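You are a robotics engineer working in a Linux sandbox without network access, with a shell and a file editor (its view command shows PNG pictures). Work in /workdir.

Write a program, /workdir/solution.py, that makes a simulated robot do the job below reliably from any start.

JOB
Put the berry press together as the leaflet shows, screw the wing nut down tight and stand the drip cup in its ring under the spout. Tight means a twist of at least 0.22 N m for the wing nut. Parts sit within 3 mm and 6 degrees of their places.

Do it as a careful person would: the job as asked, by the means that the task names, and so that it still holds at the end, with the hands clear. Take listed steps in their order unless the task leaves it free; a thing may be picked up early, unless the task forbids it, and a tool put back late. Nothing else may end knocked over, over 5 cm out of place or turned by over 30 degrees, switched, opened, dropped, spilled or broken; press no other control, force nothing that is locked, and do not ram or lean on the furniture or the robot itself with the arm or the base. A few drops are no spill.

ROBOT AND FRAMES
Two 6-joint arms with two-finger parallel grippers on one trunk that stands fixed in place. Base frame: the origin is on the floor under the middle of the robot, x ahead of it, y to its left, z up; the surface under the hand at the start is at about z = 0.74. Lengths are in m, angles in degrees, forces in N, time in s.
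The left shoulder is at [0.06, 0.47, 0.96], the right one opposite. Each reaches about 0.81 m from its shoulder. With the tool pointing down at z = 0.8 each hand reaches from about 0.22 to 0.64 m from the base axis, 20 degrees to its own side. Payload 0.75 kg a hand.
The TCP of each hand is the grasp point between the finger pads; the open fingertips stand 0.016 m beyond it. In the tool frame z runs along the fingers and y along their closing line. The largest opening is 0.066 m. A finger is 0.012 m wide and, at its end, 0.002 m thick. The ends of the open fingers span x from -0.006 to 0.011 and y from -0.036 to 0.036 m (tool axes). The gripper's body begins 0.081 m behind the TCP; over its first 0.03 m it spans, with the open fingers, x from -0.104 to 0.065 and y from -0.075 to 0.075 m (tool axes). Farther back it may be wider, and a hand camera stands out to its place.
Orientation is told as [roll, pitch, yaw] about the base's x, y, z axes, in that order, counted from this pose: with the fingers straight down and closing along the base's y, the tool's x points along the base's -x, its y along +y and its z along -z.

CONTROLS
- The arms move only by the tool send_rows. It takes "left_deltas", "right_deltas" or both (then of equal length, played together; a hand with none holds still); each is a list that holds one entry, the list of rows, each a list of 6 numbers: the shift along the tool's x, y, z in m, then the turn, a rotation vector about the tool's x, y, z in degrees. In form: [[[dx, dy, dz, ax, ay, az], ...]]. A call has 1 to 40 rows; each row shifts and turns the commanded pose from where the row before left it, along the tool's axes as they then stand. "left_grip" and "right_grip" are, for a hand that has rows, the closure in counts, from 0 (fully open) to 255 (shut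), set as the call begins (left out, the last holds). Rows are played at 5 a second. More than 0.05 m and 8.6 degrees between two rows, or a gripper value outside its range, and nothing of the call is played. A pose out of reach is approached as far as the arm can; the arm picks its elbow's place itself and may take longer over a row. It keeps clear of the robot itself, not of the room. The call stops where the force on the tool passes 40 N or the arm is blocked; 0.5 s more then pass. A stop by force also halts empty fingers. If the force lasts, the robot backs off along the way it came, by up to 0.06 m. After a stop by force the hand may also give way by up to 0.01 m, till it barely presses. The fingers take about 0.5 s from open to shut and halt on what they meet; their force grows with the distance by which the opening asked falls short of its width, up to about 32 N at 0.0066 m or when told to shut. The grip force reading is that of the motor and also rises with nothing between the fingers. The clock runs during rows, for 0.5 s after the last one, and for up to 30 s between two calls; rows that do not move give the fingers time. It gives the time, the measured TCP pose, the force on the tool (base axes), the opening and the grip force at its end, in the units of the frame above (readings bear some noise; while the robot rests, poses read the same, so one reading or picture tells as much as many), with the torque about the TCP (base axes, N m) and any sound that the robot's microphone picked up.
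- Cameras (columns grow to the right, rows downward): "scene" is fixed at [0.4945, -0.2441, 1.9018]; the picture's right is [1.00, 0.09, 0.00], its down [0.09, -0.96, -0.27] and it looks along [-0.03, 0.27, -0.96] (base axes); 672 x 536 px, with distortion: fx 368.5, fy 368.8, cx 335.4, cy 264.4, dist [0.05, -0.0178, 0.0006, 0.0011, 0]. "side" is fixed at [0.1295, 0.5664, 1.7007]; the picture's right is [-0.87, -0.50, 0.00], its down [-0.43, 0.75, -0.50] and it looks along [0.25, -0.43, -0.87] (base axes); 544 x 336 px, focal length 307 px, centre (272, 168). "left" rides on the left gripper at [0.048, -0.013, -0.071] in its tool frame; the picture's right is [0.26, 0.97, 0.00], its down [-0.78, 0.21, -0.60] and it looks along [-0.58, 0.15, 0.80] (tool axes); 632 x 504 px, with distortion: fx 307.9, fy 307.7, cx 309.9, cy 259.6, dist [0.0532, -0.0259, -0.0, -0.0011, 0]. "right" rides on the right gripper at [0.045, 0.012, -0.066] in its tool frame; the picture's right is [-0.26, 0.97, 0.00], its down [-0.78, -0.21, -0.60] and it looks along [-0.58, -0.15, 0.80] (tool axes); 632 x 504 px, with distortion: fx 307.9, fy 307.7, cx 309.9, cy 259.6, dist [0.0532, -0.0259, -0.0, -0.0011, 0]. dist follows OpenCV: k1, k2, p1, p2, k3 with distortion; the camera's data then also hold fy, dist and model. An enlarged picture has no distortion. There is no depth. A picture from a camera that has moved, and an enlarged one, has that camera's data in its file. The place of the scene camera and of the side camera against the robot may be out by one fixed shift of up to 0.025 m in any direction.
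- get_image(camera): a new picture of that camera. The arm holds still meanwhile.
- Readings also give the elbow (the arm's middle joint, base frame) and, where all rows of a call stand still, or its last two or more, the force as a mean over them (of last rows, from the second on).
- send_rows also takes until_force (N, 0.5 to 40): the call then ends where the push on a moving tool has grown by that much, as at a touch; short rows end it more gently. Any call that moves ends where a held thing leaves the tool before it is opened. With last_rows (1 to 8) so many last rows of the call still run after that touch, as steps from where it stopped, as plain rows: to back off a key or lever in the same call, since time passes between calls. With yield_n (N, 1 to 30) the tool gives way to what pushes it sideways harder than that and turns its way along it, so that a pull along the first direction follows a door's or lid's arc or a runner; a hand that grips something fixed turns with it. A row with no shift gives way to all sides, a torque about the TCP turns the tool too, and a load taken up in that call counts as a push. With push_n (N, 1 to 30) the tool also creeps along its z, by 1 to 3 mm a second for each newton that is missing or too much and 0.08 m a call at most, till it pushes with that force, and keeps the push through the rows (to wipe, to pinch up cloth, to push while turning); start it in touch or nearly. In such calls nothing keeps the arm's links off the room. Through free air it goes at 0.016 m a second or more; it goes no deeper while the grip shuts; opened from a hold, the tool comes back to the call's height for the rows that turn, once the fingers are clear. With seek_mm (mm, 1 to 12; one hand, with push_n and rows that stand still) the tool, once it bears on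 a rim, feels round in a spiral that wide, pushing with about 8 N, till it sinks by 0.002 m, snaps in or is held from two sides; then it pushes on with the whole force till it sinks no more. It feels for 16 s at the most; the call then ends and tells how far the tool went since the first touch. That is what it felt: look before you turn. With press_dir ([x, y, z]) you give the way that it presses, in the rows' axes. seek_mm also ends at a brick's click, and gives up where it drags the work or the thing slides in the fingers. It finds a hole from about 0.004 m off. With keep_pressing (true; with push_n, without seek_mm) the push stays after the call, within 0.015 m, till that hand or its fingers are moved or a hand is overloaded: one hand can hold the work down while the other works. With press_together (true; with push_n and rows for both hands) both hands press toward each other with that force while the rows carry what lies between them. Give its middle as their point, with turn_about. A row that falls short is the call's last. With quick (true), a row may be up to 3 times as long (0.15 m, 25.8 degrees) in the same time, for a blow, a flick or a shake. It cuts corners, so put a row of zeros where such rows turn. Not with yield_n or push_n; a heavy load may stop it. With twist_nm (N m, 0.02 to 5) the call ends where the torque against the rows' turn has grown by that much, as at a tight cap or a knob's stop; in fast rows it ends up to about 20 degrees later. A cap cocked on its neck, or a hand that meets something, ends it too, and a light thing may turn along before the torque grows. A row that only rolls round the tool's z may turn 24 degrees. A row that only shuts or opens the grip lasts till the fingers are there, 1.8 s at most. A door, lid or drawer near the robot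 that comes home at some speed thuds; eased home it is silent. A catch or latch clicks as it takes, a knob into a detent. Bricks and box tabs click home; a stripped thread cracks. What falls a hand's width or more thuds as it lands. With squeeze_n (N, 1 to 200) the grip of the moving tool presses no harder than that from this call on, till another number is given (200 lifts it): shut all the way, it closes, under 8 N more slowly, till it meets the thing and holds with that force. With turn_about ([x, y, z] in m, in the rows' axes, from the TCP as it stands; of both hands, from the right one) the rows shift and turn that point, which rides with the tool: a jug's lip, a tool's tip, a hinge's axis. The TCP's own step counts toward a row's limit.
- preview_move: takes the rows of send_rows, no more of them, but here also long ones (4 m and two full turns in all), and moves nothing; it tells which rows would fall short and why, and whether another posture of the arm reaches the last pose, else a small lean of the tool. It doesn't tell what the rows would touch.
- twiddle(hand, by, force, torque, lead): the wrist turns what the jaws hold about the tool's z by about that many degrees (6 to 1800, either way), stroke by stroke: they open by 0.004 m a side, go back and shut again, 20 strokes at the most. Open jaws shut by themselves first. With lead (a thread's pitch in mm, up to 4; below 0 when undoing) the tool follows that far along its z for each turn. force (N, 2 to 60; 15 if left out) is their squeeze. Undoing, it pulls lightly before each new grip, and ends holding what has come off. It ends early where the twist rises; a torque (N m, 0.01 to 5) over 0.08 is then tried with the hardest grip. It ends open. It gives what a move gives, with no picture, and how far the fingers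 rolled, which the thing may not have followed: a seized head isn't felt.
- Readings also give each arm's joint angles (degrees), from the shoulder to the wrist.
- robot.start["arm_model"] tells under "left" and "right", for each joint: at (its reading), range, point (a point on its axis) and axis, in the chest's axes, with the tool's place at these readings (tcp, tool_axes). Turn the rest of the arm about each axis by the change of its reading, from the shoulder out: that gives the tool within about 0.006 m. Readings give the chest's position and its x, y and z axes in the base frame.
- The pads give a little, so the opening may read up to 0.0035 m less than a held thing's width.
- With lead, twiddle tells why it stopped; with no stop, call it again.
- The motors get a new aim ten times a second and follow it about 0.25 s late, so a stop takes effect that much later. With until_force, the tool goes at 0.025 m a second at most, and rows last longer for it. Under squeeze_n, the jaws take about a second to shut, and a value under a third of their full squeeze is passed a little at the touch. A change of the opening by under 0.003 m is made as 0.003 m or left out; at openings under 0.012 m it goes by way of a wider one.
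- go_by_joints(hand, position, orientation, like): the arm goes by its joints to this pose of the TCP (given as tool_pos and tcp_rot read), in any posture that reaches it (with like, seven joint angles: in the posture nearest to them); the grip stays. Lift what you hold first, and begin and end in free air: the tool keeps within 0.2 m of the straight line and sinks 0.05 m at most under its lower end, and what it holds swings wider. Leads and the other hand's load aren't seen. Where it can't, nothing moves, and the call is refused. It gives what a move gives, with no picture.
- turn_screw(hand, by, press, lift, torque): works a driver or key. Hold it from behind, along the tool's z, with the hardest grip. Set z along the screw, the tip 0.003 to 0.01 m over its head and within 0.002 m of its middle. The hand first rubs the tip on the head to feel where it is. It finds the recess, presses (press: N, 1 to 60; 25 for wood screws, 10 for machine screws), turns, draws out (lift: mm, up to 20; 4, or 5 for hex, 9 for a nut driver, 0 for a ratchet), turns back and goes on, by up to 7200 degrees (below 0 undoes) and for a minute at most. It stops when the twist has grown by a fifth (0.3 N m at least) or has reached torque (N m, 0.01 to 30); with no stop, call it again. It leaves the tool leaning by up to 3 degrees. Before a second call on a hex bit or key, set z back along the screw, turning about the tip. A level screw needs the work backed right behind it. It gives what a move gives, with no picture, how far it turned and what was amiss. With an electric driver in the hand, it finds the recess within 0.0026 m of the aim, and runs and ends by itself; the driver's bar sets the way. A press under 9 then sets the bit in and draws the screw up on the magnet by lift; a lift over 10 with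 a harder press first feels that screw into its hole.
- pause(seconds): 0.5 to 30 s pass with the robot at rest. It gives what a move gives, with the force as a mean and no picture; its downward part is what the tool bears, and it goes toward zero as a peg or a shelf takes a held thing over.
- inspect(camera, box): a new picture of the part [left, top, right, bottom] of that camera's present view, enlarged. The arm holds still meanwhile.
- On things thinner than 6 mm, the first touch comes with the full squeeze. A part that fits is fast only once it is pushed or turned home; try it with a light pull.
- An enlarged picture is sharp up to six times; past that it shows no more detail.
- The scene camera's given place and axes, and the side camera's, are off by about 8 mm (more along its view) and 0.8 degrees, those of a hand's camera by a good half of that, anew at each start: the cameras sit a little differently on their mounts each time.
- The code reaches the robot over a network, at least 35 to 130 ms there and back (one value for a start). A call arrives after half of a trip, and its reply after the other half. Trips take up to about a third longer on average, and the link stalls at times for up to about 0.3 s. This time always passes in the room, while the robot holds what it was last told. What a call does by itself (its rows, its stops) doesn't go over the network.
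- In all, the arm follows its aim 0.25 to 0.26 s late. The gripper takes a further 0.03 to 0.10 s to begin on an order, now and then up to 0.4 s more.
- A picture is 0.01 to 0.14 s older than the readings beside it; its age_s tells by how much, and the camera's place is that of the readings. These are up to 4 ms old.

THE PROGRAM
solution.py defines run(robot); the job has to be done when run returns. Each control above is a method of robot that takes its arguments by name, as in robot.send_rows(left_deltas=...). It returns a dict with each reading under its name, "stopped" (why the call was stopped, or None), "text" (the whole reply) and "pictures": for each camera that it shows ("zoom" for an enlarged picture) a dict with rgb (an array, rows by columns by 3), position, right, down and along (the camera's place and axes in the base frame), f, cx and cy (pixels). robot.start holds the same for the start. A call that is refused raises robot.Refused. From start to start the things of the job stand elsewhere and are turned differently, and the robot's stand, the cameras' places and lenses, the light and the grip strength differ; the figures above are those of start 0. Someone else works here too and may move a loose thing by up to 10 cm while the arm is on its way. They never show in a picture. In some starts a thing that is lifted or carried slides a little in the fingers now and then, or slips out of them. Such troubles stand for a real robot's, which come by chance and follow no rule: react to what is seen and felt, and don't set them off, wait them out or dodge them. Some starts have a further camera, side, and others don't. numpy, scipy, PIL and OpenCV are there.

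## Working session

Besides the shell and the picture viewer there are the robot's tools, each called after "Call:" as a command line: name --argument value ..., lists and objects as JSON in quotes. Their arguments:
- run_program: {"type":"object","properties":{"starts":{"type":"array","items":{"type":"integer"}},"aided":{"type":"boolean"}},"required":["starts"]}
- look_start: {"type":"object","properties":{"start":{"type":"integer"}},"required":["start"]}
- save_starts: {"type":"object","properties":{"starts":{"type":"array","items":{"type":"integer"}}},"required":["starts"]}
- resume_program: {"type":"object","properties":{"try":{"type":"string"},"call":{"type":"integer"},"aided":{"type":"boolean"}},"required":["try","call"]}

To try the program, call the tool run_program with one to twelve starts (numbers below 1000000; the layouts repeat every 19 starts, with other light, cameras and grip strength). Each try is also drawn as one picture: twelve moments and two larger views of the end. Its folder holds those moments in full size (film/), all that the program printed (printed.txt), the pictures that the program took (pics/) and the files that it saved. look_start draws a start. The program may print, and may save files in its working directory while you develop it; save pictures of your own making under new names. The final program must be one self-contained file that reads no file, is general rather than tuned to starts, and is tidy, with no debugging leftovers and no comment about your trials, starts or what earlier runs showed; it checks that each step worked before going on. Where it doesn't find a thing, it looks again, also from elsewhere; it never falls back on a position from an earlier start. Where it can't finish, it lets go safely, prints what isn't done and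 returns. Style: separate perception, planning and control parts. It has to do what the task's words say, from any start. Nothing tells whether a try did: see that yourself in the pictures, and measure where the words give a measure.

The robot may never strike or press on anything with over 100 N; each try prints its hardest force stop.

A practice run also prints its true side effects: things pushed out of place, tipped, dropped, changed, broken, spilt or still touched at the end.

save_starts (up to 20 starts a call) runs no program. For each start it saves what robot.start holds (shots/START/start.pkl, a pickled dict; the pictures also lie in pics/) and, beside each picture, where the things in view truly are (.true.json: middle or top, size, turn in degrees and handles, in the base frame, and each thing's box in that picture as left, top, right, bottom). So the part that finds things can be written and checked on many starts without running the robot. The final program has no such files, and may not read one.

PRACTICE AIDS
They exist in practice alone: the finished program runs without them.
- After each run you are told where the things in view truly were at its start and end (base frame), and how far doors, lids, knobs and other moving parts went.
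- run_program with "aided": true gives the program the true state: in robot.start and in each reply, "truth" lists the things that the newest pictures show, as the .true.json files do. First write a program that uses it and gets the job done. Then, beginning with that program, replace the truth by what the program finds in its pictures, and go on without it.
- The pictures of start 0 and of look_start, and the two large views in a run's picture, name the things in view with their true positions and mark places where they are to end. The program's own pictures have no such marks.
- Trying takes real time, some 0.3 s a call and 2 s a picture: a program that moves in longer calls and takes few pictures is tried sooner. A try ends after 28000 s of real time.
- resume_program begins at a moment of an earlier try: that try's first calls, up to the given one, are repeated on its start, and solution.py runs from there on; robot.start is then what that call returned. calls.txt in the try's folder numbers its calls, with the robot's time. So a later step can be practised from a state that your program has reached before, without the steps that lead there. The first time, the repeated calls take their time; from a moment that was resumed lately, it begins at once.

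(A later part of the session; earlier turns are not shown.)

```bash
cd /workdir; cat src/42_planner.py
```

```text
# ======================================================================================
# Planning: grasps, reach and clearance
# ======================================================================================

TRUNK = Item(Shape({None: [box((-300, 175), (-620, 620), (500, 838))]}), np.eye(4))
APPROACH = 40 * MM
GAPS = np.array([11, 7.5, 4.5]) * MM
NEVER = np.inf
RELAY_COST = 1.5
HOOK_DEPTH = 5 * MM


def posture_cost(kin, tools):
    """How awkward it is for an arm to take these poses; NEVER where it cannot."""
    q = kin.solve(tools)
    fold, roll, pitch = (q[..., 2] - kin.bend) / DEG, np.abs(q[..., 3]) / DEG, q[..., 4] / DEG
    able = (kin.margin(q) > 3.5 * DEG) & (fold > 18) & (fold < 138) & (roll < 125) & (pitch > 14)
    cost = (np.maximum(50 - fold, 0) / 28) ** 2 + (np.maximum(35 - pitch, 0) / 25) ** 2 + 0.3 * (roll / 90) ** 2
    return np.where(able, cost, NEVER)


def backed(tool, distance):
    return shifted(tool, -distance * tool[:3, 2])


def clearance(points, radii, items, floor=TABLE_Z, enough=40 * MM):
    """The least gap between the balls and the items or the table, for each row of balls."""
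    gaps = np.minimum(points[..., 2] - radii - floor, enough)
    radii = np.broadcast_to(radii, gaps.shape)
    for item in items:
        near = np.linalg.norm(points - item.middle, axis=-1) < item.shape.radius + radii + enough
        if near.any():
            gaps[near] = np.minimum(gaps[near], item.distance(points[near]) - radii[near])
    return gaps.min(-1)


def hand_at(tools, opening):
    """The hand's balls at each of the poses."""
    middles, radii = hand_balls(round(min(opening, FULL_OPENING) / MM))
    return np.array([apply(T, middles) for T in tools]), radii


def arm_at(kin, tools, opening):
    """The balls of the hand and the forearm at each of the poses."""
    points, radii = hand_at(tools, opening)
    forearms = [np.linspace(*kin.chain(q)[1][2:4], 7)[1:-1] for q in kin.solve(np.array(tools))]
    return np.concatenate([points, forearms], axis=1), np.r_[radii, np.full(5, FOREARM_RADIUS)]


def crowding(kin, tools, opening, items):
    """Cost of the arm's nearness to things at the poses. It may come close to what is under the fingertips."""
    points, radii = arm_at(kin, tools, opening)
    points = np.array([points, points + 4.5 * MM * Z]).reshape(2, -1, 3)
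    touch, gap = clearance(points, np.tile(radii, len(tools)), items, enough=8 * MM)
    return NEVER if touch < 0.4 * MM or gap < 1.2 * MM else (max(5 * MM - gap, 0) / (3 * MM)) ** 2


class Grasps:
    """Ways to hold a part: poses of the tool in the part's frame, widths and costs."""

    def __init__(self, rows):
        self.tools, self.widths, self.costs = map(np.array, zip(*rows))


@functools.lru_cache(maxsize=None)
def grasps_of(kind):
    """Each pinch of a kind of part, with the tool tilted about the line along which it closes."""
    rows, body = [], Item(kind.shape, np.eye(4))
    tilts = np.arange(-135, 136, 7.5) if kind is STAVE else np.arange(-60, 61, 5)
    for (point, closing, width, cost), tilt in itertools.product(kind.pinches, tilts * DEG):
        across = turn(Z * (closing or 0) * DEG) @ X
        ahead = turn(across * tilt) @ -Z
        R, pad = np.c_[np.cross(across, ahead), across, ahead], np.array(point) * MM
        pad[2] = max(pad[2], (1.6 + 7 * math.cos(tilt) + 5 * abs(math.sin(tilt))) * MM)
        if kind is STAVE and closing and abs(tilt) > 25 * DEG:
            pad[0] = -3 * MM * np.sign(ahead[0])
        tool = frame(pad - R @ PAD, R)
        if clearance(*hand_at([tool], (width + 3) * MM), [body], -NEVER)[0] > 0:
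            rows.append((tool, width * MM, cost))
    return Grasps(rows)


@functools.lru_cache(maxsize=None)
def touches():
    """Poses of the tool in which the lowest corner of its shut fingertips, or of an open one, is at the origin."""
    rows = []
    for bearing, tilt, roll in itertools.product(range(0, 360, 12), range(22, 56, 4), range(0, 360, 30)):
        R = turn(Z * bearing * DEG) @ turn(Y * tilt * DEG) @ turn(Z * roll * DEG) @ TOOL_DOWN
        corner = FINGERTIP - np.sign(R[2].round(3)) * [4.8 * MM, 1.7 * MM, 0]
        rows += [(frame(-R @ (corner + side * FULL_OPENING / 2 * Y), R), abs(side) * FULL_OPENING, 0.0)
                 for side in (-1, 0, 1) if side * R[2, 1] < 0.01]
    return Grasps(rows)


class Hold:
    """One way for an arm to take a part at a site or leave it there, where the part has the given pose.

    A skewed tool is turned about the vertical, so that its closing fingers swivel the part.
    Checking adds the fingers' opening, the direction in which the hand has room, and the steps of a lift or drag.
    """

    def __init__(self, hand, site, pose, grasp, width, skew):
        self.hand, self.site, self.pose, self.grasp, self.width, self.skew = hand, site, pose, grasp, width, skew
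        self.opening, self.room, self.lift, self.cost = None, None, None, NEVER

    def tool(self, pose):
        return turned_about(pose @ self.grasp, apply(pose @ self.grasp, PAD), Z * self.skew)


class Holds:
    """All holds that are within reach at some sites, each of which offers some poses of the part.

    Reach, also along the displacements in way, is reckoned at once. check(hold) adds the cost of crowding on demand.
    """

    def __init__(self, kinematics, grasps, sites, poses, way, check, skews=(0.0,)):
        self.grasps, self.sites, self.poses = grasps, sites, np.concatenate(poses)
        self.check, self.checked = check, {}
        up = np.einsum("kj,gji->kgi", self.poses[:, 2, :3], grasps.tools[:, :3, :3])
        heights = self.poses[:, 2] @ grasps.tools[:, :, 3].T - TABLE_Z
        k, g = np.nonzero((up[..., 2] < -math.cos(73 * DEG)) & ((up @ BULGES.T).min(-1) + heights > 17 * MM))
        leaning = (np.arccos(np.minimum(-up[k, g, 2], 1)) / (50 * DEG)) ** 2 * np.where(up[k, g, 0] < 0, 1.2, 0.7)
        columns = []
        for hand, skew in itertools.product(kinematics, skews):
            tools = self.poses[k] @ grasps.tools[g]
            pads = tools[:, :3] @ np.r_[PAD, 1]
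            tools[:, :3, :3] = turn(Z * skew) @ tools[:, :3, :3]
            tools[:, :3, 3] = pads - tools[:, :3, :3] @ PAD
            costs = np.zeros(len(k))
            for step in (np.eye(4), *way):
                able = costs < NEVER
                costs[able] = np.maximum(costs[able], posture_cost(kinematics[hand], step @ tools[able]))
            costs += leaning + grasps.costs[g] / 2 + abs(skew) / (25 * DEG)
            columns.append(np.c_[costs, k, 2 * g + HANDS.index(hand), np.full(len(k), skew)][costs < NEVER])
        self.cost, pose, grip, self.skew = np.concatenate(columns).T.copy()
        self.pose, self.grip = pose.astype(int), grip.astype(int)
        self.site = np.repeat(np.arange(len(sites)), [len(offer) for offer in poses])[self.pose]

    def confirm(self, n):
        """An entry as a hold, with its full cost."""
        if n not in self.checked:
            g, hand = divmod(self.grip[n], 2)
            hold = Hold(HANDS[hand], self.sites[self.site[n]], self.poses[self.pose[n]], self.grasps.tools[g],
                        self.grasps.widths[g], self.skew[n])
            self.cost[n] += self.check(hold)
            hold.cost, self.checked[n] = self.cost[n], hold
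        return self.checked[n]

    def prefer(self, tool):
        """Makes the holds dearer the more their tool is turned from the given pose, if there is one."""
        if tool is not None:
            turned = self.poses[self.pose, :3, :3] @ self.grasps.tools[self.grip // 2, :3, :3]
            self.cost += 0.5 * np.minimum(np.linalg.norm(turned - tool[:3, :3], axis=(1, 2)), 1)

    def as_takes(self):
        return self, self.site, self.grip

    def as_puts(self):
        return self, self.grip, self.site


def cheapest_chain(layers, bound=NEVER):
    """A cheap chain of one hold from each layer, with its cost, or None if there is none below the bound.

    A layer has holds, and for each the numbers that link it to the layers before and after.
    """
    if not all(len(holds.cost) for holds, _, _ in layers):
        return None, NEVER
    nodes, best = 1 + max(links.max() for _, *both in layers for links in both), (None, NEVER)
    for tries in itertools.count():
        totals, onward = [], np.zeros(nodes)
        for holds, before, after in reversed(layers):
            totals.insert(0, holds.cost + onward[after])
            onward = np.full(nodes, NEVER)
            np.minimum.at(onward, before, totals[0])
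        if onward.min() >= min(bound, best[1] - 0.2 - 0.01 * tries):
            return best
        node, entries = onward.argmin(), []
        for (holds, before, after), total in zip(layers, totals):
            entries.append((holds, np.where(before == node, total, NEVER).argmin()))
            node = after[entries[-1][1]]
        if all(holds.confirm(n).cost < NEVER for holds, n in entries[:1] + entries[:0:-1]):
            chain = [holds.confirm(n) for holds, n in entries]
            if sum(hold.cost for hold in chain) < min(bound, best[1]):
                best = chain, sum(hold.cost for hold in chain)


class Planner:
    """Plans chains of holds: take, put on a free spot, take again, and so on, and put in place."""

    def __init__(self, world, kinematics):
        self.world, self.kinematics = world, kinematics

    def stretched(self):
        """A planner that goes closer to the joints' limits."""
        return Planner(self.world, {hand: kin.with_limits(-1.6 * DEG, 1.6 * DEG) for hand, kin in self.kinematics.items()})

    def obstacles(self, without=()):
        return self.world.items(without) + [TRUNK]

    def find_room(self, hold, tool, items, gaps):
        """Chooses how far the fingers open and which way the hand comes and goes; returns the cost."""
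        kin, back, best = self.kinematics[hold.hand], -tool[:3, 2], NEVER
        directions = [(0, back)] + [(0.3, unit(back + Z)), (0.5, Z)] * bool(back[2] < 0.95)
        for k, gap in enumerate(gaps + 14 * MM * abs(math.sin(hold.skew))):
            opening = min(hold.width + 2 * gap, FULL_OPENING)
            there = crowding(kin, [tool], opening, items) if 0.35 * k < best else NEVER
            for extra, direction in directions:
                tools = [shifted(tool, APPROACH * share * direction) for share in (0, 0.3, 0.65, 1.2)]
                postures = posture_cost(kin, np.array(tools))
                extra += 0.35 * k + postures.max() - min(postures.min(), 100)
                if extra + there < best:
                    cost = extra + max(there, crowding(kin, tools[1:], opening, items))
                    if cost < best:
                        best, hold.opening, hold.room = cost, opening, direction
        return best

    def find_lift(self, hold, tool, pose, items):
        """Chooses the steps by which the part is lifted clear; returns the cost."""
        kin, points = self.kinematics[hold.hand], apply(pose, hold.site.kind.points)
        touching = min(clearance(points, 0.0, items), 1 * MM) - 1 * MM
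        outward = unit((points.mean(0) - self.world.press[:3, 3]) * [1, 1, 0])
        inward = unit((kin.shoulder - points.mean(0)) * [1, 1, 0])
        firsts = (12 * MM * Z, -25 * MM * tool[:3, 2], 30 * MM * outward + 6 * MM * Z, 20 * MM * inward + 8 * MM * Z)
        for k, first in enumerate(firsts):
            hold.lift = [first, first + 25 * MM * Z, first + 55 * MM * Z]
            tools = [shifted(tool, step) for step in hold.lift]
            if (posture_cost(kin, np.array(tools)).max() < NEVER
                    and clearance(points + np.array([first / 2] + hold.lift)[:, None], 0.0, items).min() > touching
                    and crowding(kin, tools, hold.width, items) < NEVER):
                return 0.4 * k
        return NEVER

    def takes(self, parts, hands=HANDS):
        """The holds that pick up one of the parts where it is."""
        kind, levels = parts[0].kind, {part: self.world.misfit(part.kind, part.T) * Z for part in parts}

        def check(hold):
            pose, others = shifted(hold.pose, -levels[hold.site]), self.obstacles([hold.site])
            tool = hold.tool(pose)
            swivelled = tool @ inverse(hold.grasp)
            if hold.skew and (kind is STAVE and pose[2, 2] > 0.5 and hold.width > 20 * MM
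                              or clearance(apply(swivelled, kind.points) + 3 * MM * Z, 0.0, others) < 1 * MM):
                return NEVER
            cost = self.find_room(hold, tool, others + [Item(kind.shape, pose)], GAPS)
            return cost + self.find_lift(hold, tool, swivelled, others) if cost < NEVER else NEVER

        skews = np.array([0, 13, -13, 26, -26, 39, -39] if kind in (STAVE, HOOP) else [0]) * DEG
        return Holds({hand: self.kinematics[hand] for hand in hands}, grasps_of(kind), parts,
                     [part.T @ kind.turns for part in parts], [], check, skews)

    def take_cost(self, part):
        return cheapest_chain([self.takes([part]).as_takes()])[1]

    def puts(self, goals, items, hands=HANDS, grasps=None):
        """The holds that set a part down at one of the goals, which differ only in their seats."""
        kind, way = goals[0].kind, goals[0].way()

        def check(hold):
            kin, tool = self.kinematics[hold.hand], hold.tool(hold.pose)
            if np.abs(np.diff(kin.solve(np.array(way) @ tool), axis=0)).max() > 60 * DEG:
                return NEVER
            cost = self.find_room(hold, tool, items + [Item(kind.shape, hold.pose)], GAPS[1:])
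            return max(cost, crowding(kin, np.array(way) @ tool, hold.width, items)) if cost < NEVER else NEVER

        return Holds({hand: self.kinematics[hand] for hand in hands}, grasps or grasps_of(kind), goals,
                     [goal.seat @ goal.turns for goal in goals], way, check)

    def hardest_first(self, goals):
        """Sorts the goals of one step so that those come first which their neighbours would hinder most."""
        def hardship(goal):
            neighbours = [Item(other.kind.shape, other.seat) for other in goals if other is not goal]
            alone, among = (cheapest_chain([self.puts([goal], self.obstacles() + extra).as_puts()])[1]
                            for extra in ([], neighbours))
            return min(among, 6) + min(alone, 9)

        if len(goals) > 1:
            goals = sorted(goals, key=hardship, reverse=True)
            del goals[0].approach[0]
        return goals

    def plan(self, goal, parts, hands=HANDS, near=None, away=()):
        """The cheapest chain of holds that brings one of the parts to the goal, or None.

        First holds that are turned like the tool's pose near are preferred. If points are given
        in away, the part first goes to a free spot far from them.
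        """
        items = self.obstacles(parts if len(parts) == 1 else ())
        takes, puts = self.takes(parts, hands), self.puts([goal], items)
        takes.prefer(near)
        best, cost = (None, NEVER) if len(away) else cheapest_chain([takes.as_takes(), puts.as_puts()])
        if cost < 4 or None in (cheapest_chain([takes.as_takes()])[0], cheapest_chain([puts.as_puts()])[0]):
            return best
        spots = self.free_spots(goal.kind, items, any(part.T[2, 2] < 0.9 for part in parts), away)
        spots = self.puts(spots, items) if spots else None
        for relays in (1, 2) if spots else ():
            layers = [takes.as_takes()] + [spots.as_puts(), spots.as_takes()] * relays + [puts.as_puts()]
            chain, total = cheapest_chain(layers, cost - relays * (RELAY_COST + 0.5))
            if chain:
                best, cost = chain, total + relays * RELAY_COST
        return best

    def plan_held(self, arm, goal, direct=True):
        """The hold with which an arm can leave the part as it has it: at the goal, or else on a free spot."""
        items, grasp = self.obstacles([arm.held]), Grasps([(arm.grasp, arm.pinch, 0)])
        chain = cheapest_chain([self.puts([goal], items, [arm.name], grasp).as_puts()])[0] if direct else None
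        if chain is None:
            spots = self.free_spots(goal.kind, items, True)
            origin = [free_spot(goal.kind, arm.held.T)]
            down = self.puts(spots or origin, items, [arm.name], grasp).as_puts()
            onward = [self.puts(spots or origin, items).as_takes(), self.puts([goal], items).as_puts()]
            chain = (cheapest_chain([down] + onward)[0] or cheapest_chain([down])[0]
                     or cheapest_chain([self.puts(origin, items, [arm.name], grasp).as_puts()])[0])
        return chain[0] if chain else None

    def drag_ends(self, part):
        """Shifts along which a part can slide to where it is easier to take, with their costs, cheapest first."""
        start, others, ends = part.T, self.obstacles([part]), []
        points = apply(start, part.kind.points)
        points[:, 2] = np.maximum(points[:, 2], points[:, 2].min() + 4.5 * MM)
        least = min(clearance(points, 0.0, others), 4 * MM) - 1 * MM
        for direction in circle(1, 0, 16):
            for length in np.arange(20, 141, 20) * MM:
                passed = points + direction * (length - np.array([[[0]], [[10 * MM]]]))
                if clearance(passed, 0.0, others).min() < least or not self.world.on_table(
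                        (part.middle + direction * (length + 20 * MM))[None])[0]:
                    break
                if round(length / MM) in (40, 80, 120):
                    part.T = shifted(start, direction * length)
                    ends.append((self.take_cost(part) + length / (80 * MM), direction * length))
                    part.T = start
        return sorted((end for end in ends if end[0] < NEVER), key=lambda end: end[0])

    def drag(self, parts, hands=HANDS, near=None):
        """A chain of one hold with which a fingertip hooks one of the parts and drags it into reach, or None."""
        reacher = self.stretched()
        for part in parts:
            others, hooks = self.obstacles([part]), apply(part.T, part.kind.hooks)
            ends = self.drag_ends(part) if len(hooks) and self.take_cost(part) > 3 else []

            def check(hold):
                kin, tool = reacher.kinematics[hold.hand], hold.tool(hold.pose)
                cost = reacher.find_room(hold, shifted(tool, 3 * MM * Z), others + [part], np.zeros(1))
                for end_cost, shift in ends if cost < NEVER else ():
                    hold.lift, tools = [shift], [shifted(tool, shift * share) for share in (0, 0.25, 0.5, 0.75, 1)]
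                    if (angle_between(shift, (hold.pose[:3, 3] - part.middle) * [1, 1, 0]) < 75 * DEG
                            and posture_cost(kin, frame(-HOOK_DEPTH * Z) @ np.array(tools)).max() < NEVER):
                        extra = crowding(kin, tools + [shifted(tools[-1], APPROACH * Z)], hold.width, others)
                        if extra < NEVER:
                            return max(cost, extra) + end_cost - ends[0][0]
                return NEVER

            if ends:
                holds = Holds({hand: reacher.kinematics[hand] for hand in hands}, touches(), [part],
                              [np.array([frame(point) for point in hooks])], [frame(-HOOK_DEPTH * Z)], check)
                holds.prefer(near)
                chain = cheapest_chain([holds.as_takes()])[0]
                if chain:
                    return chain
        return None

    def shadowed(self, goals):
        """The loose parts that no hand could take once the goals for the kinds before theirs are met."""
        world, found = copy.copy(self.world), []
        world.parts = [part for part in self.world.parts if part.placed]
        for kind, group in itertools.groupby(goals, lambda goal: goal.kind):
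            found += [part for part in self.world.loose(kind)
                      if kind is not STAVE and Planner(world, self.kinematics).take_cost(part) > 6]
            world.parts += [Item(kind.shape, goal.seat, kind) for goal in group]
        return found

    def in_the_way(self, parts, goal):
        """Loose parts near the given ones or their goal, nearest first."""
        points = np.array([part.middle for part in parts] + [goal.seat[:3, 3]])
        gaps = {other: other.distance(points).min() for other in self.world.parts if not other.placed and other not in parts}
        return sorted((other for other in gaps if gaps[other] < 0.14), key=gaps.get), points

    def free_spots(self, kind, items, lying, away=()):
        """Goals for setting a part down for a while: upright, and for a stave also on its broad face if asked."""
        postures = [upright((0, 0, 0), yaw * DEG) for yaw in (np.arange(0, 180, 22.5) if kind.fold else [0])]
        spots = [shifted(T, place) for place in self.free_places(kind.radius, items, away) for T in postures]
        if lying and kind is STAVE:
            flat = frame((-kind.height / 2, 0, 7 * MM), turn(Y * 90 * DEG))
            spots += [upright(place, yaw * DEG) @ flat
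                      for place in self.free_places(42 * MM, items, away) for yaw in range(0, 360, 30)]
        return [free_spot(kind, seat) for seat in spots]

    def free_places(self, radius, items, away):
        """Level places with room round them, well spread over the known part of the table."""
        grid = self.world.level_places(radius + 6 * MM)
        reaches = np.array([np.linalg.norm((grid - kin.shoulder)[:, :2], axis=1) for kin in self.kinematics.values()])
        grid = grid[(reaches.min(0) > 0.22) & (reaches.min(0) < 0.64)]
        for point in away:
            grid = grid[np.linalg.norm(grid[:, :2] - point[:2], axis=1) > 0.16]
        column = np.vstack([circle(radius, z) for z in np.arange(30, 110, 19) * MM] + [30 * MM * Z])
        loose = [item for item in items if item.kind]
        room = np.minimum(clearance(grid[:, None] + column, 0.0, items, 0, 28 * MM),
                          clearance(grid[:, None] + 5 * MM * Z, radius, loose, -NEVER, 28 * MM))
        far = np.max([np.linalg.norm(grid - kin.shoulder, axis=1) for kin in self.kinematics.values()], axis=0)
        places = []
        for k in np.argsort(0.1 * far - room):
            if room[k] > 14 * MM and all(np.linalg.norm(grid[k] - other) > 0.035 + 0.2 * max(far[k] - 0.72, 0)
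                                         for other in places):
                places.append(grid[k])
        return places

    def crank(self, foot):
        """The most upright way for a hand to crank the nut."""
        choices = []
        for (hand, kin), tilt, azimuth, roll in itertools.product(self.kinematics.items(), range(0, 55, 5), (-15, 0, 15),
                                                                  (0, 180)):
            facing = math.atan2(*(foot - kin.shoulder)[1::-1]) + azimuth * DEG
            crank = Crank(hand, turn(Z * facing) @ turn(-Y * tilt * DEG) @ turn(Z * roll * DEG) @ TOOL_DOWN)
            tools = np.array([crank.tool(foot + Z * up * MM, angle * DEG) for up in (-14, 40) for angle in range(0, 360, 30)])
            cost = posture_cost(kin, tools).max() + ((tilt + 9 * (roll > 0)) / 40) ** 2 + abs(azimuth) / 100
            choices.append((cost, crank))
        cost, crank = min(choices, key=lambda pair: pair[0])
        if cost == NEVER:
            raise Trouble("no hand can reach round the wing nut")
        return crank

    def stand_off(self, arm, take):
        """Joint angles for a pose well back from a take, with the part in view and a clear way to it."""
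        tool, items, choices = take.tool(take.pose), self.obstacles(), []
        near, righting = shifted(tool, APPROACH * take.room), turn_vector(turn_between(tool[:3, 2], -Z))
        for share, back, up in itertools.product((0, 0.3, 0.55), (100, 75, 130, 50), (10, 40, 70)):
            T = shifted(backed(turned_about(tool, apply(tool, PAD), share * righting), back * MM), up * MM * Z)
            way, sight = between(near, T, 20 * MM), apply(inverse(T @ arm.camera), take.site.middle)
            if (posture_cost(self.kinematics[arm.name], np.array(way)).max() < NEVER and arm.straight([near] + way)
                    and angle_between(sight, Z) < 31 * DEG):
                gaps = clearance(*hand_at(way, take.opening), items, enough=25 * MM)
                cost = share + abs(back + up - 115) / 100 + (25 - gaps[-1] / MM) / 10 + max(5 - gaps.min() / MM, 0) / 2
                choices.append((cost, T))
        return arm.kin.solve(min(choices, key=lambda pair: pair[0], default=(0, near))[1])

    def line_gap(self, arm, T, opening):
        """The least gap that a hand keeps on the straight way to a pose, past its first millimetres."""
        way = between(arm.aimed_pose, T, 10 * MM)
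        if not arm.straight([arm.aimed_pose] + way):
            return -NEVER
        return clearance(*hand_at(way, opening), self.obstacles([arm.held]), enough=20 * MM).min()

    def way_out(self, arm):
        """A pose a little way off, to which a hand can withdraw from among things; None if there is no need or way."""
        T = arm.aimed_pose
        if self.line_gap(arm, T, arm.opening) >= 20 * MM:
            return None
        ends = [shifted(T, 45 * MM * unit(Z * up - T[:3, 2] * (1 - up))) for up in (0, 0.5, 1)]
        gaps = [self.line_gap(arm, end, arm.opening) for end in ends]
        return ends[np.argmax(gaps)] if max(gaps) > -NEVER else None

    def route(self, arm, target):
        """Joint vectors that take an arm to the target's, high over the table and clear of everything."""
        start, items = arm.aimed_q, self.obstacles([arm.held])
        middles, radii = hand_balls(round(arm.opening / MM))
        if arm.held is not None:
            carried = apply(inverse(arm.grasp), arm.held.kind.points[::2])
            middles, radii = np.vstack([middles, carried]), np.r_[radii, np.full(len(carried), 2 * MM)]
        radii = np.r_[radii, np.full(3, 45 * MM)]

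        def slack(path):
            count = np.ceil(np.abs(np.diff(path, axis=0)).max(1) / (3 * DEG)).astype(int) + 1
            chains = [arm.kin.chain(q) for a, b, n in zip(path, path[1:], count) for q in np.linspace(a, b, n)]
            points = np.array([np.vstack([apply(T, middles), np.linspace(joints[2], joints[3], 4)[1:]])
                               for T, joints, _ in chains])
            gaps = clearance(points, radii, items, TABLE_Z + 75 * MM, 30 * MM)
            way = np.r_[0, np.cumsum(np.linalg.norm(np.diff(points[:, 0], axis=0), axis=1))]
            needed = np.minimum(gaps[0] + 0.2 * way, gaps[-1] + 0.2 * (way[-1] - way)) - 2 * MM
            return (gaps - np.minimum(needed, 25 * MM)).min()

        lifts = np.array([(0, up, fold, 0, 0, 0) for up, fold in ((0, 0), (-9, 0), (-20, 10), (-22, 0), (-42, 22))]) * DEG
        paths = [np.array([start, start + a, target + b, target]) for a in lifts for b in lifts]
        paths = sorted((path for path in paths if arm.kin.margin(path[1:3]).min() > 0 and path[1:3, 2].max() < 152 * DEG
                        and arm.kin.outreach(path[1:3]).min() > 0.09),
                       key=lambda path: np.abs(np.diff(path[:, :3], axis=0)).max(1).sum())
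        rated = []
        for path in paths:
            rated.append((slack(path), path))
            if rated[-1][0] >= 0:
                break
        worst, path = max(rated, key=lambda pair: pair[0], default=(-NEVER, None))
        if worst < -12 * MM:
            raise Trouble(f"there is no clear way for the {arm.name} arm")
        return path[1:]

    def vantages(self, arm, point, distance, margin):
        """Poses of the tool, with their costs, from which its camera looks at a point."""
        cameras = []
        for slope, azimuth, roll in itertools.product((12, 28, 44), range(0, 360, 30), range(0, 360, 30)):
            R = turn(Z * azimuth * DEG) @ turn(Y * slope * DEG) @ turn(Z * roll * DEG) @ TOOL_DOWN
            cameras.append(frame(point - distance * R[:, 2], R @ turn(-X * 14 * DEG)))
        tools = np.array(cameras) @ inverse(arm.camera)
        costs = posture_cost(arm.kin, tools)
        for k in np.flatnonzero(costs < NEVER):
            if clearance(*hand_at(tools[k:k + 1], arm.opening), self.obstacles(), TABLE_Z + 50 * MM, margin)[0] < margin:
                costs[k] = NEVER
        return tools[costs < NEVER], costs[costs < NEVER]

    def new_vantage(self, arm, point, distance, visited):
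        """Joint angles for a look at a point, as unlike the visited ones as can be."""
        tools, costs = self.vantages(arm, point, distance, 50 * MM)
        if not len(tools):
            raise Trouble(f"the {arm.name} hand cannot get a view")
        joints = arm.kin.solve(tools)
        novelty = [np.linalg.norm(np.minimum(np.abs(joints - q), 60 * DEG), axis=1) for q in visited]
        return joints[np.argmin(costs - (1.5 * np.min(novelty, axis=0) if visited else -np.abs(joints[:, 5])))]
```

```bash
cd /workdir; cat src/36_world.py src/37_detect.py src/38_eyes.py
```

```text
class Item:
    """A thing on the table: a fixture, or a part if it has a kind.

    A placed part is built in. A fresh one has been measured from close by.
    """

    def __init__(self, shape, T, kind=None):
        self.shape, self.T, self.kind = shape, T, kind
        self.placed = False
        self.fresh = False

    @property
    def middle(self):
        return apply(self.T, self.shape.middle)

    def distance(self, points):
        return self.shape.distance(apply(inverse(self.T), points))


class World:
    """What is known of the things on the table. letdowns holds the parts that were not where they seemed to be."""

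    def __init__(self, calibration):
        self.calibration = calibration
        self.fixtures, self.parts, self.extent = [], [], np.zeros((0, 2))
        self.press_item = Item(PRESS_BULK, calibration.press)
        self.letdowns = []

    @property
    def press(self):
        return self.calibration.press

    def move_press(self, T):
        for part in self.parts:
            if part.placed:
                part.T = T @ inverse(self.press) @ part.T
        self.calibration.press = T

    def loose(self, kind):
        return [part for part in self.parts if part.kind is kind and not part.placed]

    def items(self, without=()):
        self.press_item.T = self.press
        return [item for item in [self.press_item] + self.fixtures + self.parts if item not in without]

    def sights(self, without=()):
        """Shapes and poses of what may hide something."""
        return [(item.shape, item.T) for item in self.items(without)]

    def note_extent(self, points=np.zeros((0, 2))):
        """Whatever lies between things that stand on the table, or between points of it, is table too."""
        feet = [apply(item.T, item.shape.solids[0].corners) for item in self.items() if not item.placed]
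        points = np.vstack([self.extent, points] + [foot[foot[:, 2] < TABLE_Z + 12 * MM, :2] for foot in feet])
        self.extent = points[ConvexHull(points).vertices]

    def on_table(self, points, margin=10 * MM):
        sides = ConvexHull(self.extent).equations
        return (points[:, :2] @ sides[:, :2].T + sides[:, 2]).max(1) < -margin

    def ground(self, points, slabs_only=False):
        """Height of the table, or of a low fixture on it, under each point."""
        levels = TABLE_Z + np.arange(0.5, 22) * MM
        probes = np.repeat(np.array(points, float)[..., None, :], len(levels), axis=-2)
        probes[..., 2] = levels
        inside = np.any([solid.distance(apply(inverse(item.T), probes)) < 0 for item in self.items(self.parts)
                         for solid in item.shape.solids[:1 if slabs_only else None]], axis=0)
        return TABLE_Z + (inside * np.arange(1, len(levels) + 1)).max(-1) * MM

    def level_places(self, radius, cell=2 * MM):
        """Points, a centimetre apart, round which the table or a slab on it is level within a radius."""
        corner, heights = np.array([0.1, -0.62]), np.zeros((350, 620), np.uint8)
        solids = [apply(item.T, solid.corners) for item in self.items(self.parts) for solid in item.shape.solids]
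        for corners in sorted(solids, key=lambda corners: corners[:, 2].max()):
            if corners[:, 2].min() < TABLE_Z + 25 * MM:
                outline = cv2.convexHull(np.int32((corners[:, 1::-1] - corner[::-1]) / cell))
                cv2.fillConvexPoly(heights, outline, round((corners[:, 2].max() - TABLE_Z) / MM) + 10)
        disc = cv2.getStructuringElement(cv2.MORPH_ELLIPSE, (2 * round(radius / cell) + 1,) * 2)
        level = (cv2.erode(heights, disc) == cv2.dilate(heights, disc)) & (heights < 35)
        points = np.c_[corner + 5 * cell * np.argwhere(level[::5, ::5]), np.zeros(level[::5, ::5].sum())]
        points = points[self.on_table(points, radius)]
        points[:, 2] = self.ground(points)
        return points[points[:, 2] < self.ground(points, slabs_only=True) + MM]

    def rest(self, kind, T, eye):
        """The pose moved along the line of sight onto the ground, and tipped as the ground demands."""
        for _ in range(2):
            points, middle = apply(T, kind.points), apply(T, kind.shape.middle)
            if kind is STAVE or kind is WASHER:
                lowest = points[points[:, 2] < points[:, 2].min() + 3 * MM]
                gaps = lowest[:, 2] - np.percentile(self.ground(lowest, kind is STAVE), 65 if kind is STAVE else 95)
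            else:
                gaps, arms = points[:, 2] - self.ground(points), np.c_[np.ones(len(points)), (points - middle)[:, :2]]
                plane = linprog([1, 0, 0], -arms, gaps, bounds=[(None, None), (-0.4, 0.4), (-0.4, 0.4)]).x
                T, gaps = turned_about(T, middle, [plane[2], -plane[1], 0]), gaps + arms[:, 1:] @ plane[1:]
            T = shifted(T, (middle - eye) / (eye[2] - middle[2]) * gaps.min())
        return T

    def misfit(self, kind, T):
        """How far a part that rests on the table or a slab seems to float over it, by errors of measuring."""
        points = apply(T, kind.points)
        lowest = points[points[:, 2] < points[:, 2].min() + 3 * MM]
        gap = lowest[:, 2].min() - np.percentile(self.ground(lowest, slabs_only=True), 65)
        return gap if gap < 5 * MM else 0.0

    def levelled(self, kind, T):
        """The pose set upright, if it is nearly so and the ground bears the part all round; else the pose as it is."""
        if kind is None or angle_between(T[:3, 2], Z) > (8 if kind is STAVE else 25) * DEG:
            return T
        middle = apply(T, kind.shape.middle)
        level = turned_about(T, middle, turn_vector(turn_between(T[:3, 2], Z)))
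        feet = apply(level, kind.points[kind.points[:, 2] < 4 * MM])
        heights = self.ground(feet, slabs_only=kind is STAVE)
        bearings = np.sort(np.arctan2(*(feet - middle)[heights > heights.max() - MM].T[1::-1]))
        return level if np.diff(np.r_[bearings, bearings[0] + 2 * math.pi]).max() < 160 * DEG else T

    def props_up(self, kind, T):
        """Whether anything stands near enough to the raised part of a leaning body to bear it."""
        points = apply(T, kind.points)
        points = points[points[:, 2] > points[:, 2].min() + 7 * MM]
        return any(item.distance(points).min() < 6 * MM for item in self.items())
ON_TABLE = spread((5 * MM, 5 * MM, 1 * MM), (0.1 * DEG, 0.1 * DEG, 2 * DEG))


def press_guesses(view):
    """Rough poses of the press, from the largest red patches in a view."""
    mask = cv2.morphologyEx(np.uint8(view.colour_map("red") > 0.5), cv2.MORPH_OPEN, np.ones((5, 5)))
    _, _, stats, middles = cv2.connectedComponentsWithStats(mask)
    for k in np.argsort(-stats[1:, 4])[:2] + 1:
        place = view.at_height(middles[k], TABLE_Z + DISH_FLOOR)[0] - DISH_FLOOR * Z
        poses = [upright(place, yaw * DEG) for yaw in range(0, 360, 6)]
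        for _, T in slide_search(view, PRESS, poses, 25 * MM, resolution=400)[:1]:
            yield T


def find_press(view, others=()):
    """A first calibration from the press in the overhead view, or None. Other views may show where to look."""
    for source in (view, *others):
        for T in press_guesses(source):
            calibration = Calibration(view.T, T)
            fit = refine(view, PRESS, T, calibration.doubt(None, T), reach=10 if source is view else 30)
            if fit.quality > (0.55 if source is view else 0.45):
                calibration.learn(None, fit, T)
                return calibration
    return None


def find_fixtures(view, world):
    """Finds the two trays beside the press and the leaflet behind it. The trays level the scene camera."""
    calibration, found = world.calibration, []
    for shape, places in ((RACK, [(-0.3, 0)]), (TRAY, [(0.33, 0)]), (LEAFLET, [(-0.22, 0.27), (0, 0.27), (0.22, 0.27)])):
        view.T, hits = calibration.scene, []
        for x, y in places:
            poses = [world.press @ upright([x, y, 0], yaw * DEG) for yaw in range(-21, 22, 3)]
            hits += slide_search(view, shape, poses, 130 * MM, resolution=300)[:1]
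        for _, T in sorted(hits, key=lambda pair: -pair[0])[:1]:
            fit = refine(view, shape, T, calibration.doubt(None, T, ON_TABLE), reach=14)
            if fit.quality > 0.45:
                found.append((shape, inverse(view.T) @ fit.T))
                if shape is not LEAFLET:
                    calibration.learn(None, fit, T, ON_TABLE)
    view.T = calibration.scene
    for shape, seen in found:
        T = view.T @ seen
        world.fixtures.append(Item(shape, upright([*T[:2, 3], TABLE_Z], heading(T))))


def bare_table(view, world):
    """Points of the smooth grey surface that reaches in between the things, kept well inside its edges."""
    log = np.log(cv2.resize(view.rgb, None, fx=0.25, fy=0.25, interpolation=cv2.INTER_AREA) + 0.03)
    rough = cv2.morphologyEx(log, cv2.MORPH_GRADIENT, np.ones((3, 3))).max(2)
    plain = (np.abs(np.diff(log, axis=2)).max(2) < 0.08) & (np.abs(log[..., 1]) < 0.5) & (rough < 0.06)
    _, labels = cv2.connectedComponents(cv2.erode(np.uint8(plain), np.ones((2, 2))), connectivity=4)
    cells = np.argwhere(cv2.erode(np.uint8(plain), np.ones((7, 7))))[::5]
    points, labels = view.at_height(4.0 * cells[:, ::-1], TABLE_Z), labels[tuple(cells.T)]
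    return points[np.isin(labels, labels[world.on_table(points, -20 * MM)]), :2]


def fit_resting(view, world, kind, T, others, worth):
    """Refines a rough pose of a part on the table, and rates how well it explains the picture."""
    lying = T[2, 2] < 0.9
    for again in range(2):
        start = world.rest(kind, T, view.eye)
        slope = 7 * DEG if lying else 1 * DEG + 0.3 * angle_between(start[:3, 2], Z)
        cov = spread_about(start, start[:3, 3] if lying else apply(start, kind.shape.middle),
                           spread((3 * MM, 3 * MM, 1.5 * MM), (slope, slope, 6 * DEG)))
        fit = refine(view, kind.shape, start, cov, others)
        T = fit.T
        if fit.merit < 0.35:
            break
        if kind is HOOP and not again:
            turns = [T @ upright((0, 0, 0), yaw * DEG) for yaw in range(0, 180, 3)]
            T = slide_search(view, LUGS, turns, 0, resolution=1000)[0][1]
    contour = Contour(view, kind.shape, fit.T, others, 100)
    if len(contour) < 12:
        return Fit(T, cov)
    fit.merit *= min(1.0, 0.15 + view.sample(worth, (contour.pixels - 3 * contour.normals)[None]).mean())
    if kind is STAVE:
        beyond = (contour.pixels + 4 * contour.normals)[None]
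        outside = view.sample(np.uint8(view.outline(kind.shape, fit.T)), beyond) == 0
        spill = view.sample(view.colour_map(kind.colour), beyond) * (view.sample(worth, beyond) > 0.9)
        fit.merit *= 1 - 0.6 * spill[outside].sum() / (outside.sum() + 1)
        if 0.12 < fit.T[2, 2] < 0.9 and not world.props_up(kind, fit.T):
            fit.merit *= 0.8
    inside = np.min([item.distance(apply(fit.T, kind.points)) for item in world.items()], axis=0)
    inside = (inside < -1.5 * MM) & (apply(fit.T, kind.points)[:, 2] > TABLE_Z + 10 * MM)
    fit.merit *= 1 - min(0.5, 2 * inside.mean())
    fit.merit *= 0.8 ** sum(item.kind is kind and np.linalg.norm(item.middle - apply(fit.T, kind.shape.middle)) < 25 * MM
                            for item in world.letdowns)
    return fit


def detect(view, world, kind, lying=False, least=0.5):
    """Adds to the world the parts of a kind that it lacks and that the view shows."""
    worth = np.ones((view.height, view.width), np.float32)
    for item in world.items():
        if item.kind or item.shape in (PRESS_BULK, LEAFLET):
            worth[view.outline(item.shape, item.T)] = 0.0 if item.kind is kind else 0.45
    cell = float(np.clip(4 * MM * (view.eye[2] - TABLE_Z) / kind.height, 25 * MM, 110 * MM))
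    cells = [np.array([x, y, TABLE_Z]) for x in np.arange(0.16 + cell, 0.8 + cell, 1.8 * cell)
             for y in np.arange(-0.8 + cell, 0.8 + cell, 1.8 * cell)]
    hunches = {}
    while sum(part.kind is kind for part in world.parts) < kind.count:
        others, fresh = world.sights(), cv2.integral(view.colour_map(kind.colour) * (worth > 0.9))
        for k, place in enumerate(cells):
            if k not in hunches:
                hunches[k] = [fit_resting(view, world, kind, T, others, worth)
                              for T in rough_poses(view, kind, place, cell, lying, worth, fresh)]
        best = max(itertools.chain(*hunches.values()), key=lambda fit: fit.merit, default=None)
        if best is None or best.merit < least:
            return
        part = Item(kind.shape, best.T, kind)
        part.merit = best.merit  #D
        world.parts.append(part)
        worth[view.outline(part.shape, part.T)] = 0
        hunches = {k: fits for k, fits in hunches.items()
                   if all(np.linalg.norm(apply(fit.T, kind.shape.middle) - part.middle) > 55 * MM for fit in fits)}


def rough_poses(view, kind, place, cell, lying, worth, fresh):
    """Likely poses of a kind near a place. fresh sums up the unexplained pixels of its colour."""
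    middle = place + Z * kind.height / 2
    pixel, scale = view.project(middle), view.scale(middle)
    (u0, v0), (u1, v1) = (np.clip(pixel + side * cell * scale, 0, (view.width, view.height)).astype(int)
                          for side in (-1, 1))
    if view.depth(middle) < 0.05 or fresh[v1, u1] - fresh[v0, u1] - fresh[v1, u0] + fresh[v0, u0] < 1e-4 * scale ** 2:
        return []
    found = []
    for postures in kind.postures if lying else kind.postures[:1]:
        poses = [frame(place - R @ kind.shape.middle * [1, 1, 0] + Z * (4 * MM - (kind.shape.corners @ R[2]).min()), R)
                 for R in postures]
        found += slide_search(view, kind.shape, poses, cell, worth=worth)[:3 if kind is STAVE else 1]
    bar = max([0.25] + [0.75 * score for score, _ in found])
    return [T for score, T in found if score > bar]


def detect_all(view, world):
    """Looks for all missing parts that are plain to see."""
    for kind in (PLATE, SIEVE, CUP, SPACER, WASHER, NUT, HOOP, STAVE):
        detect(view, world, kind, least=0.66 if kind is STAVE else 0.5)
    detect(view, world, STAVE, lying=True, least=0.6)
class Eyes:
    """Takes pictures and keeps the world up to date."""

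    def __init__(self, robot):
        self.robot, self.world = robot, None
        self.tints = {hand: white_point(robot.start["pictures"][hand]["rgb"]) for hand in HANDS}
        self.scene_used, self.blind = None, {}

    def overhead(self):
        """A sharp view of the whole table, joined from enlarged pictures of the scene camera."""
        wide = self.robot.get_image(camera="scene")["pictures"]["scene"]
        whole = View(wide, 1)
        pixels = whole.project(np.array(list(itertools.product((0.18, 0.84), (-0.8, 0.8), (TABLE_Z, TABLE_Z + 0.08)))))
        full = np.array([whole.width, whole.height])
        size = full // 3.5
        low, high = np.clip(pixels.min(0), 0, full - size), np.clip(pixels.max(0), size, full)
        counts = np.ceil((high - low - 8) / (size - 8)).astype(int)
        corners = itertools.product(*(np.linspace(low[k], high[k] - size[k], counts[k]) for k in range(2)))
        tiles = [self.robot.inspect(camera="scene", box=[int(value) for value in (*corner, *(corner + size))])
                 ["pictures"]["zoom"] for corner in np.floor(list(corners))]
        picture = overhead_picture(wide, tiles)
        return View(picture, white_point(picture["rgb"][250:750, 400:1700]))

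    def survey(self, wanted=None):
        """Finds the press and the fixtures at first, and every time the parts that are not yet in place.

        If no part of a wanted kind is plain to see, one of an odd colour or a doubtful one will do.
        """
        view = self.overhead()
        if self.world is None:
            pictures = [picture for name, picture in self.robot.start["pictures"].items() if name != "scene"]
            calibration = find_press(view, [View(picture, white_point(picture["rgb"])) for picture in pictures])
            if calibration is None:
                raise Trouble("the press is not to be seen")
            self.world = World(calibration)
        if not self.world.fixtures:
            find_fixtures(view, self.world)
        view.T = self.world.calibration.scene
        self.world.parts = [part for part in self.world.parts if part.placed]
        if self.scene_used is not None:
            self.follow_press(view)
        detect_all(view, self.world)
        for look, least in ((view, 0.5), (view.lenient(), 0.58), (view, 0.42)):
            if wanted is not None and not self.world.loose(wanted):
                detect(look, self.world, wanted, lying=True, least=least)
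        if self.scene_used is None:
            self.world.note_extent()
            self.world.note_extent(bare_table(view, self.world))
        self.scene_used = view.T
        log("survey", [(part.kind.name[:6], round(float(part.merit), 2)) for part in self.world.parts if not part.placed and part.merit < 0.7], len(self.world.parts))  #D
        snap("survey", view, [(item.shape, item.T) for item in self.world.fixtures + self.world.parts])  #D

    def search(self, arm, kind):
        """Looks for a kind of part with a hand's camera."""
        view = self.hand_view(arm)
        view.usable = ~self.blind[arm.name]
        for look in (view, view.lenient()):
            if not self.world.loose(kind):
                detect(look, self.world, kind, lying=True, least=0.6)
        snap("search", view, [(item.shape, item.T) for item in self.world.loose(kind)])  #D

    def follow_press(self, view):
        """Finds the press again in an overhead view, as it may have been pushed."""
        T, others = self.world.press, self.world.sights([self.world.press_item])
        poses = [T @ upright((0, 0, 0), yaw * DEG) for yaw in range(-15, 16, 3)]
        cov = spread((10 * MM, 10 * MM, 0.1 * MM), (0.02 * DEG, 0.02 * DEG, 5 * DEG))
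        for _, start in slide_search(view, PRESS, poses, 45 * MM, resolution=400)[:1]:
            fit = refine(view, PRESS, T, cov, others, start, reach=10)
            step = step_between(T, fit.T)
            log("follow", round(fit.quality, 2), rs(step))  #D
            if fit.quality > 0.55 and (np.linalg.norm(step[:3]) > 2 * MM or abs(step[5]) > 1 * DEG):
                self.world.move_press(fit.T)

    def settle_survey(self):
        """Moves what the survey found by what has since been learnt of the scene camera's place."""
        change = self.world.calibration.scene @ inverse(self.scene_used)
        for item in self.world.fixtures + self.world.parts:
            shift = apply(change, item.T[:3, 3]) - item.T[:3, 3]
            item.T = moved(item.T, np.r_[shift[:2], 0, 0, 0, heading(change)])
        self.world.extent = apply(change, np.insert(self.world.extent, 2, TABLE_Z, axis=1))[:, :2]

    def hand_view(self, arm):
        picture = arm.picture()
        return View(picture, exposed_white(picture["rgb"], self.tints[arm.name]), arm.pose @ arm.camera)

    def hiding(self, arm, without=()):
        """What may hide something from a hand's camera."""
        own = [(fingers(round(arm.opening / MM)), arm.pose)]
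        if arm.held is not None and arm.held not in without:
            own.append((arm.held.shape, arm.held_pose))
        return own + self.world.sights([*without, arm.held])

    def learn_mount(self, arm, views):
        """Corrects the place of a hand's camera by the outline of the open fingers, which are dark in all views."""
        level = np.clip(np.max([view.rgb.mean(2) for view in views], axis=0), 0.33, 0.75) - 0.25
        self.blind[arm.name] = cv2.dilate(np.uint8(level < 0.2), np.ones((9, 9))) > 0
        view = copy.copy(views[0])
        view.rgb, view.T = np.dstack([level] * 3), arm.given_camera
        cov = spread_about(np.eye(4), view.eye, spread((5 * MM, 5 * MM, 8 * MM), 0.5 * DEG, view.T[:3, :3]))
        shape, fit = fingers(round(arm.opening / MM)), Fit(np.eye(4), cov)
        for reach in (30, 30, 12):
            fit = refine(view, shape, np.eye(4), cov, start=fit.T, reach=reach)
        log("mount", arm.name, round(fit.quality, 2), rs(step_between(np.eye(4), fit.T)))  #D
        if fit.quality > 0.6:
            arm.camera = inverse(fit.T) @ arm.given_camera

    def see_press(self, arm, view, radius=0.0):
        """The press as it appears to this arm now."""
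        T, others = self.world.press, self.hiding(arm, [self.world.press_item])
        cov, start = self.world.calibration.doubt(arm, T), T
        if radius:
            for _, start in slide_search(view, PRESS, [T], radius, others, resolution=400):
                start = refine(view, PRESS, T, cov, others, start, reach=25).T
        fit = refine(view, PRESS, T, cov, others, start)
        log("press", round(fit.quality, 2), round(fit.seen, 2), rs(step_between(T, fit.T)), r1(fit.sigma()[:3], d=2))  #D
        return fit

    def calibrate(self, arm, view):
        """Learns the arm's errors from a look at the press."""
        view.T = arm.pose @ arm.camera
        fit = self.see_press(arm, view, 45 * MM)
        snap("calibrate", view, [(PRESS, fit.T)], self.hiding(arm, [self.world.press_item]))  #D
        if fit.quality > 0.5:
            self.world.calibration.learn(arm, fit, self.world.press)
        return fit.quality > 0.5

    def see_item(self, arm, view, item, hops=9):
        """The best fit of a thing on the table near where it is thought to be."""
        others, fits = self.hiding(arm, [item]), []
        shift, lean, radius = (1.5 * MM, 2 * DEG, 6 * MM) if item.fresh else (4 * MM, 6 * DEG, 26 * MM)
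        for guess in [self.world.levelled(item.kind, item.T)] + ([] if item.fresh else self.other_leans(item)):
            slope = 0.4 * DEG + min(lean, 0.5 * angle_between(guess[:3, 2], Z))
            own = spread_about(guess, apply(guess, item.shape.middle), spread(shift, (slope, slope, 4 * DEG)))
            cov = self.world.calibration.doubt(arm, guess, own)
            for _, start in slide_search(view, item.shape, [guess], radius, others, resolution=600):
                fits.append(thorough_fit(view, item.shape, guess, cov, others, start, 6 * MM * view.scale(item.middle), hops))
        return max(fits, key=lambda fit: fit.merit, default=Fit(item.T, None))

    def other_leans(self, item):
        """Poses that the scene camera can hardly tell from the one it gave."""
        up, eye = item.T[:3, 2], self.world.calibration.scene[:3, 3]
        lean = angle_between(up, Z)
        if item.kind is None or lean < 8 * DEG:
            return []
        leans = np.array([45, 60, 75, 90]) * DEG if lean > 30 * DEG else [0.0]
        return [self.world.rest(item.kind, turned_about(item.T, item.middle, unit(np.cross(Z, up)) * (other - lean)), eye)
                for other in leans]

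    def see_part(self, arm, part, neighbours=False):
        """Measures a loose part from close by, and if asked the things round it."""
        view = self.hand_view(arm)
        keep("part", raw=view.raw, pic={k:x for k,x in DBG['pic'].items() if k!='rgb'}, VT=view.T, tint=self.tints[arm.name], opening=arm.opening, pose=arm.pose, T=part.T, kind=part.kind.name, truth=DBG["truth"]) if DBG.get("keep") else 0  #D
        fit = self.see_item(arm, view, part)
        log("see", part.kind.name, round(fit.quality, 2), round(fit.seen, 2), rs(step_between(part.T, fit.T)))  #D
        snap(f"see {fit.quality:.2f}", view, [(part.shape, fit.T)], self.hiding(arm, [part]))  #D
        if fit.merit < 0.42:
            self.world.letdowns.append(part)
            raise Trouble(f"the {part.kind.name} is not where it was")
        part.T, part.fresh = fit.T, True
        for item in self.world.fixtures + self.world.parts if neighbours else ():
            if item is not part and not item.placed and item.distance(part.middle[None])[0] < 90 * MM:
                fit = self.see_item(arm, view, item, hops=1)
                if fit.quality > 0.6 and fit.seen > (0.5 if item.kind else 0.2):
                    item.T = fit.T

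    def see_held(self, arm, view, slipped=False):
        """Measures how the part sits in the fingers; tells how well the picture bears that out."""
        part, T = arm.held, arm.held_pose
        others, fits = self.hiding(arm, [part]), []
        for shift, swing, handicap in ((1.5 * MM, 2 * DEG, 0.0), (5 * MM, 9 * DEG, 0.0 if slipped else 0.05)):
            own = spread((shift, 0.7 * MM, shift), (1.5 * DEG, swing, 1.5 * DEG), arm.pose[:3, :3])
            fits.append(thorough_fit(view, part.shape, T, spread_about(T, apply(arm.pose, PAD), own), others))
            fits[-1].merit -= handicap
        fit = max(fits, key=lambda fit: fit.merit)
        log("held", fits.index(fit), round(fit.quality, 2), round(fit.support, 2), rs(step_between(inverse(arm.grasp), inverse(arm.pose) @ fit.T)), r1(fit.sigma()[:3], d=2))  #D
        if fit.quality > 0.45:
            arm.grasp = inverse(fit.T) @ arm.pose
        return fit.quality > 0.45

    def see_nut(self, arm, nut):
        """The wing nut on the spindle and the press, as they appear to this arm. The nut may have turned and sunk."""
        view = self.hand_view(arm)
        press, others = self.see_press(arm, view).T, self.hiding(arm, [nut])
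        height = (inverse(self.world.press) @ nut.T)[2, 3]
        poses = [press @ upright((0, 0, height), yaw * DEG) for yaw in range(0, 180, 5)]
        cov, fits = spread((1.2 * MM, 1.2 * MM, 4 * MM), (1 * DEG, 1 * DEG, 5 * DEG)), []
        for _, start in slide_search(view, nut.shape, poses, 4 * MM, others, resolution=900)[:3]:
            fits.append(thorough_fit(view, nut.shape, frame(poses[0][:3, 3], start[:3, :3]), cov, others, start, hops=6))
        fit = max(fits, key=lambda fit: fit.merit, default=Fit(nut.T, cov))
        log("nut", round(fit.quality, 2), round(fit.seen, 2), rs(step_between(np.eye(4), inverse(press) @ fit.T)), round(heading(fit.T) / DEG, 1), r1(fit.sigma()[:3], d=2), true_of(NUT, nut.middle))  #D
        snap(f"nut {fit.quality:.2f}", view, [(PRESS, press), (nut.shape, fit.T)], self.hiding(arm, [nut, self.world.press_item]))  #D
        keep("nut", raw=view.raw, pic={k:x for k,x in DBG['pic'].items() if k!='rgb'}, VT=view.T, tint=self.tints[arm.name], opening=arm.opening, pose=arm.pose, T=nut.T, press=press, truth=DBG["truth"]) if DBG.get("keep") else 0  #D
        if fit.merit < 0.4:
            raise Trouble("the wing nut is not to be seen on the spindle")
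        nut.T = self.world.press @ inverse(press) @ fit.T
        return fit.T

    def sits(self, arm, part):
        """Whether a part that has been built in is seen in its place."""
        view = self.hand_view(arm)
        press = self.see_press(arm, view)
        seat = press.T @ inverse(self.world.press) @ part.T
        cov = spread(2 * MM, 4 * DEG) if part.kind is CUP else spread(0.8 * MM, 1 * DEG)
        fit = thorough_fit(view, part.shape, seat, cov, self.hiding(arm, [part]), hops=3)
        step = step_between(seat, fit.T)
        log("seated", round(fit.quality, 2), round(fit.support, 2), round(fit.seen, 2), rs(step))  #D
        check_truth(None, part, "seated")  #D
        snap(f"seated {fit.quality:.2f}", view, [(PRESS, press.T), (part.shape, fit.T)], self.hiding(arm, [part, self.world.press_item]))  #D
        return (fit.quality > 0.45 and np.linalg.norm(step[:2]) < 3.5 * MM and abs(step[2]) < 4 * MM
                and np.linalg.norm(step[3:]) < 4 * DEG)
```

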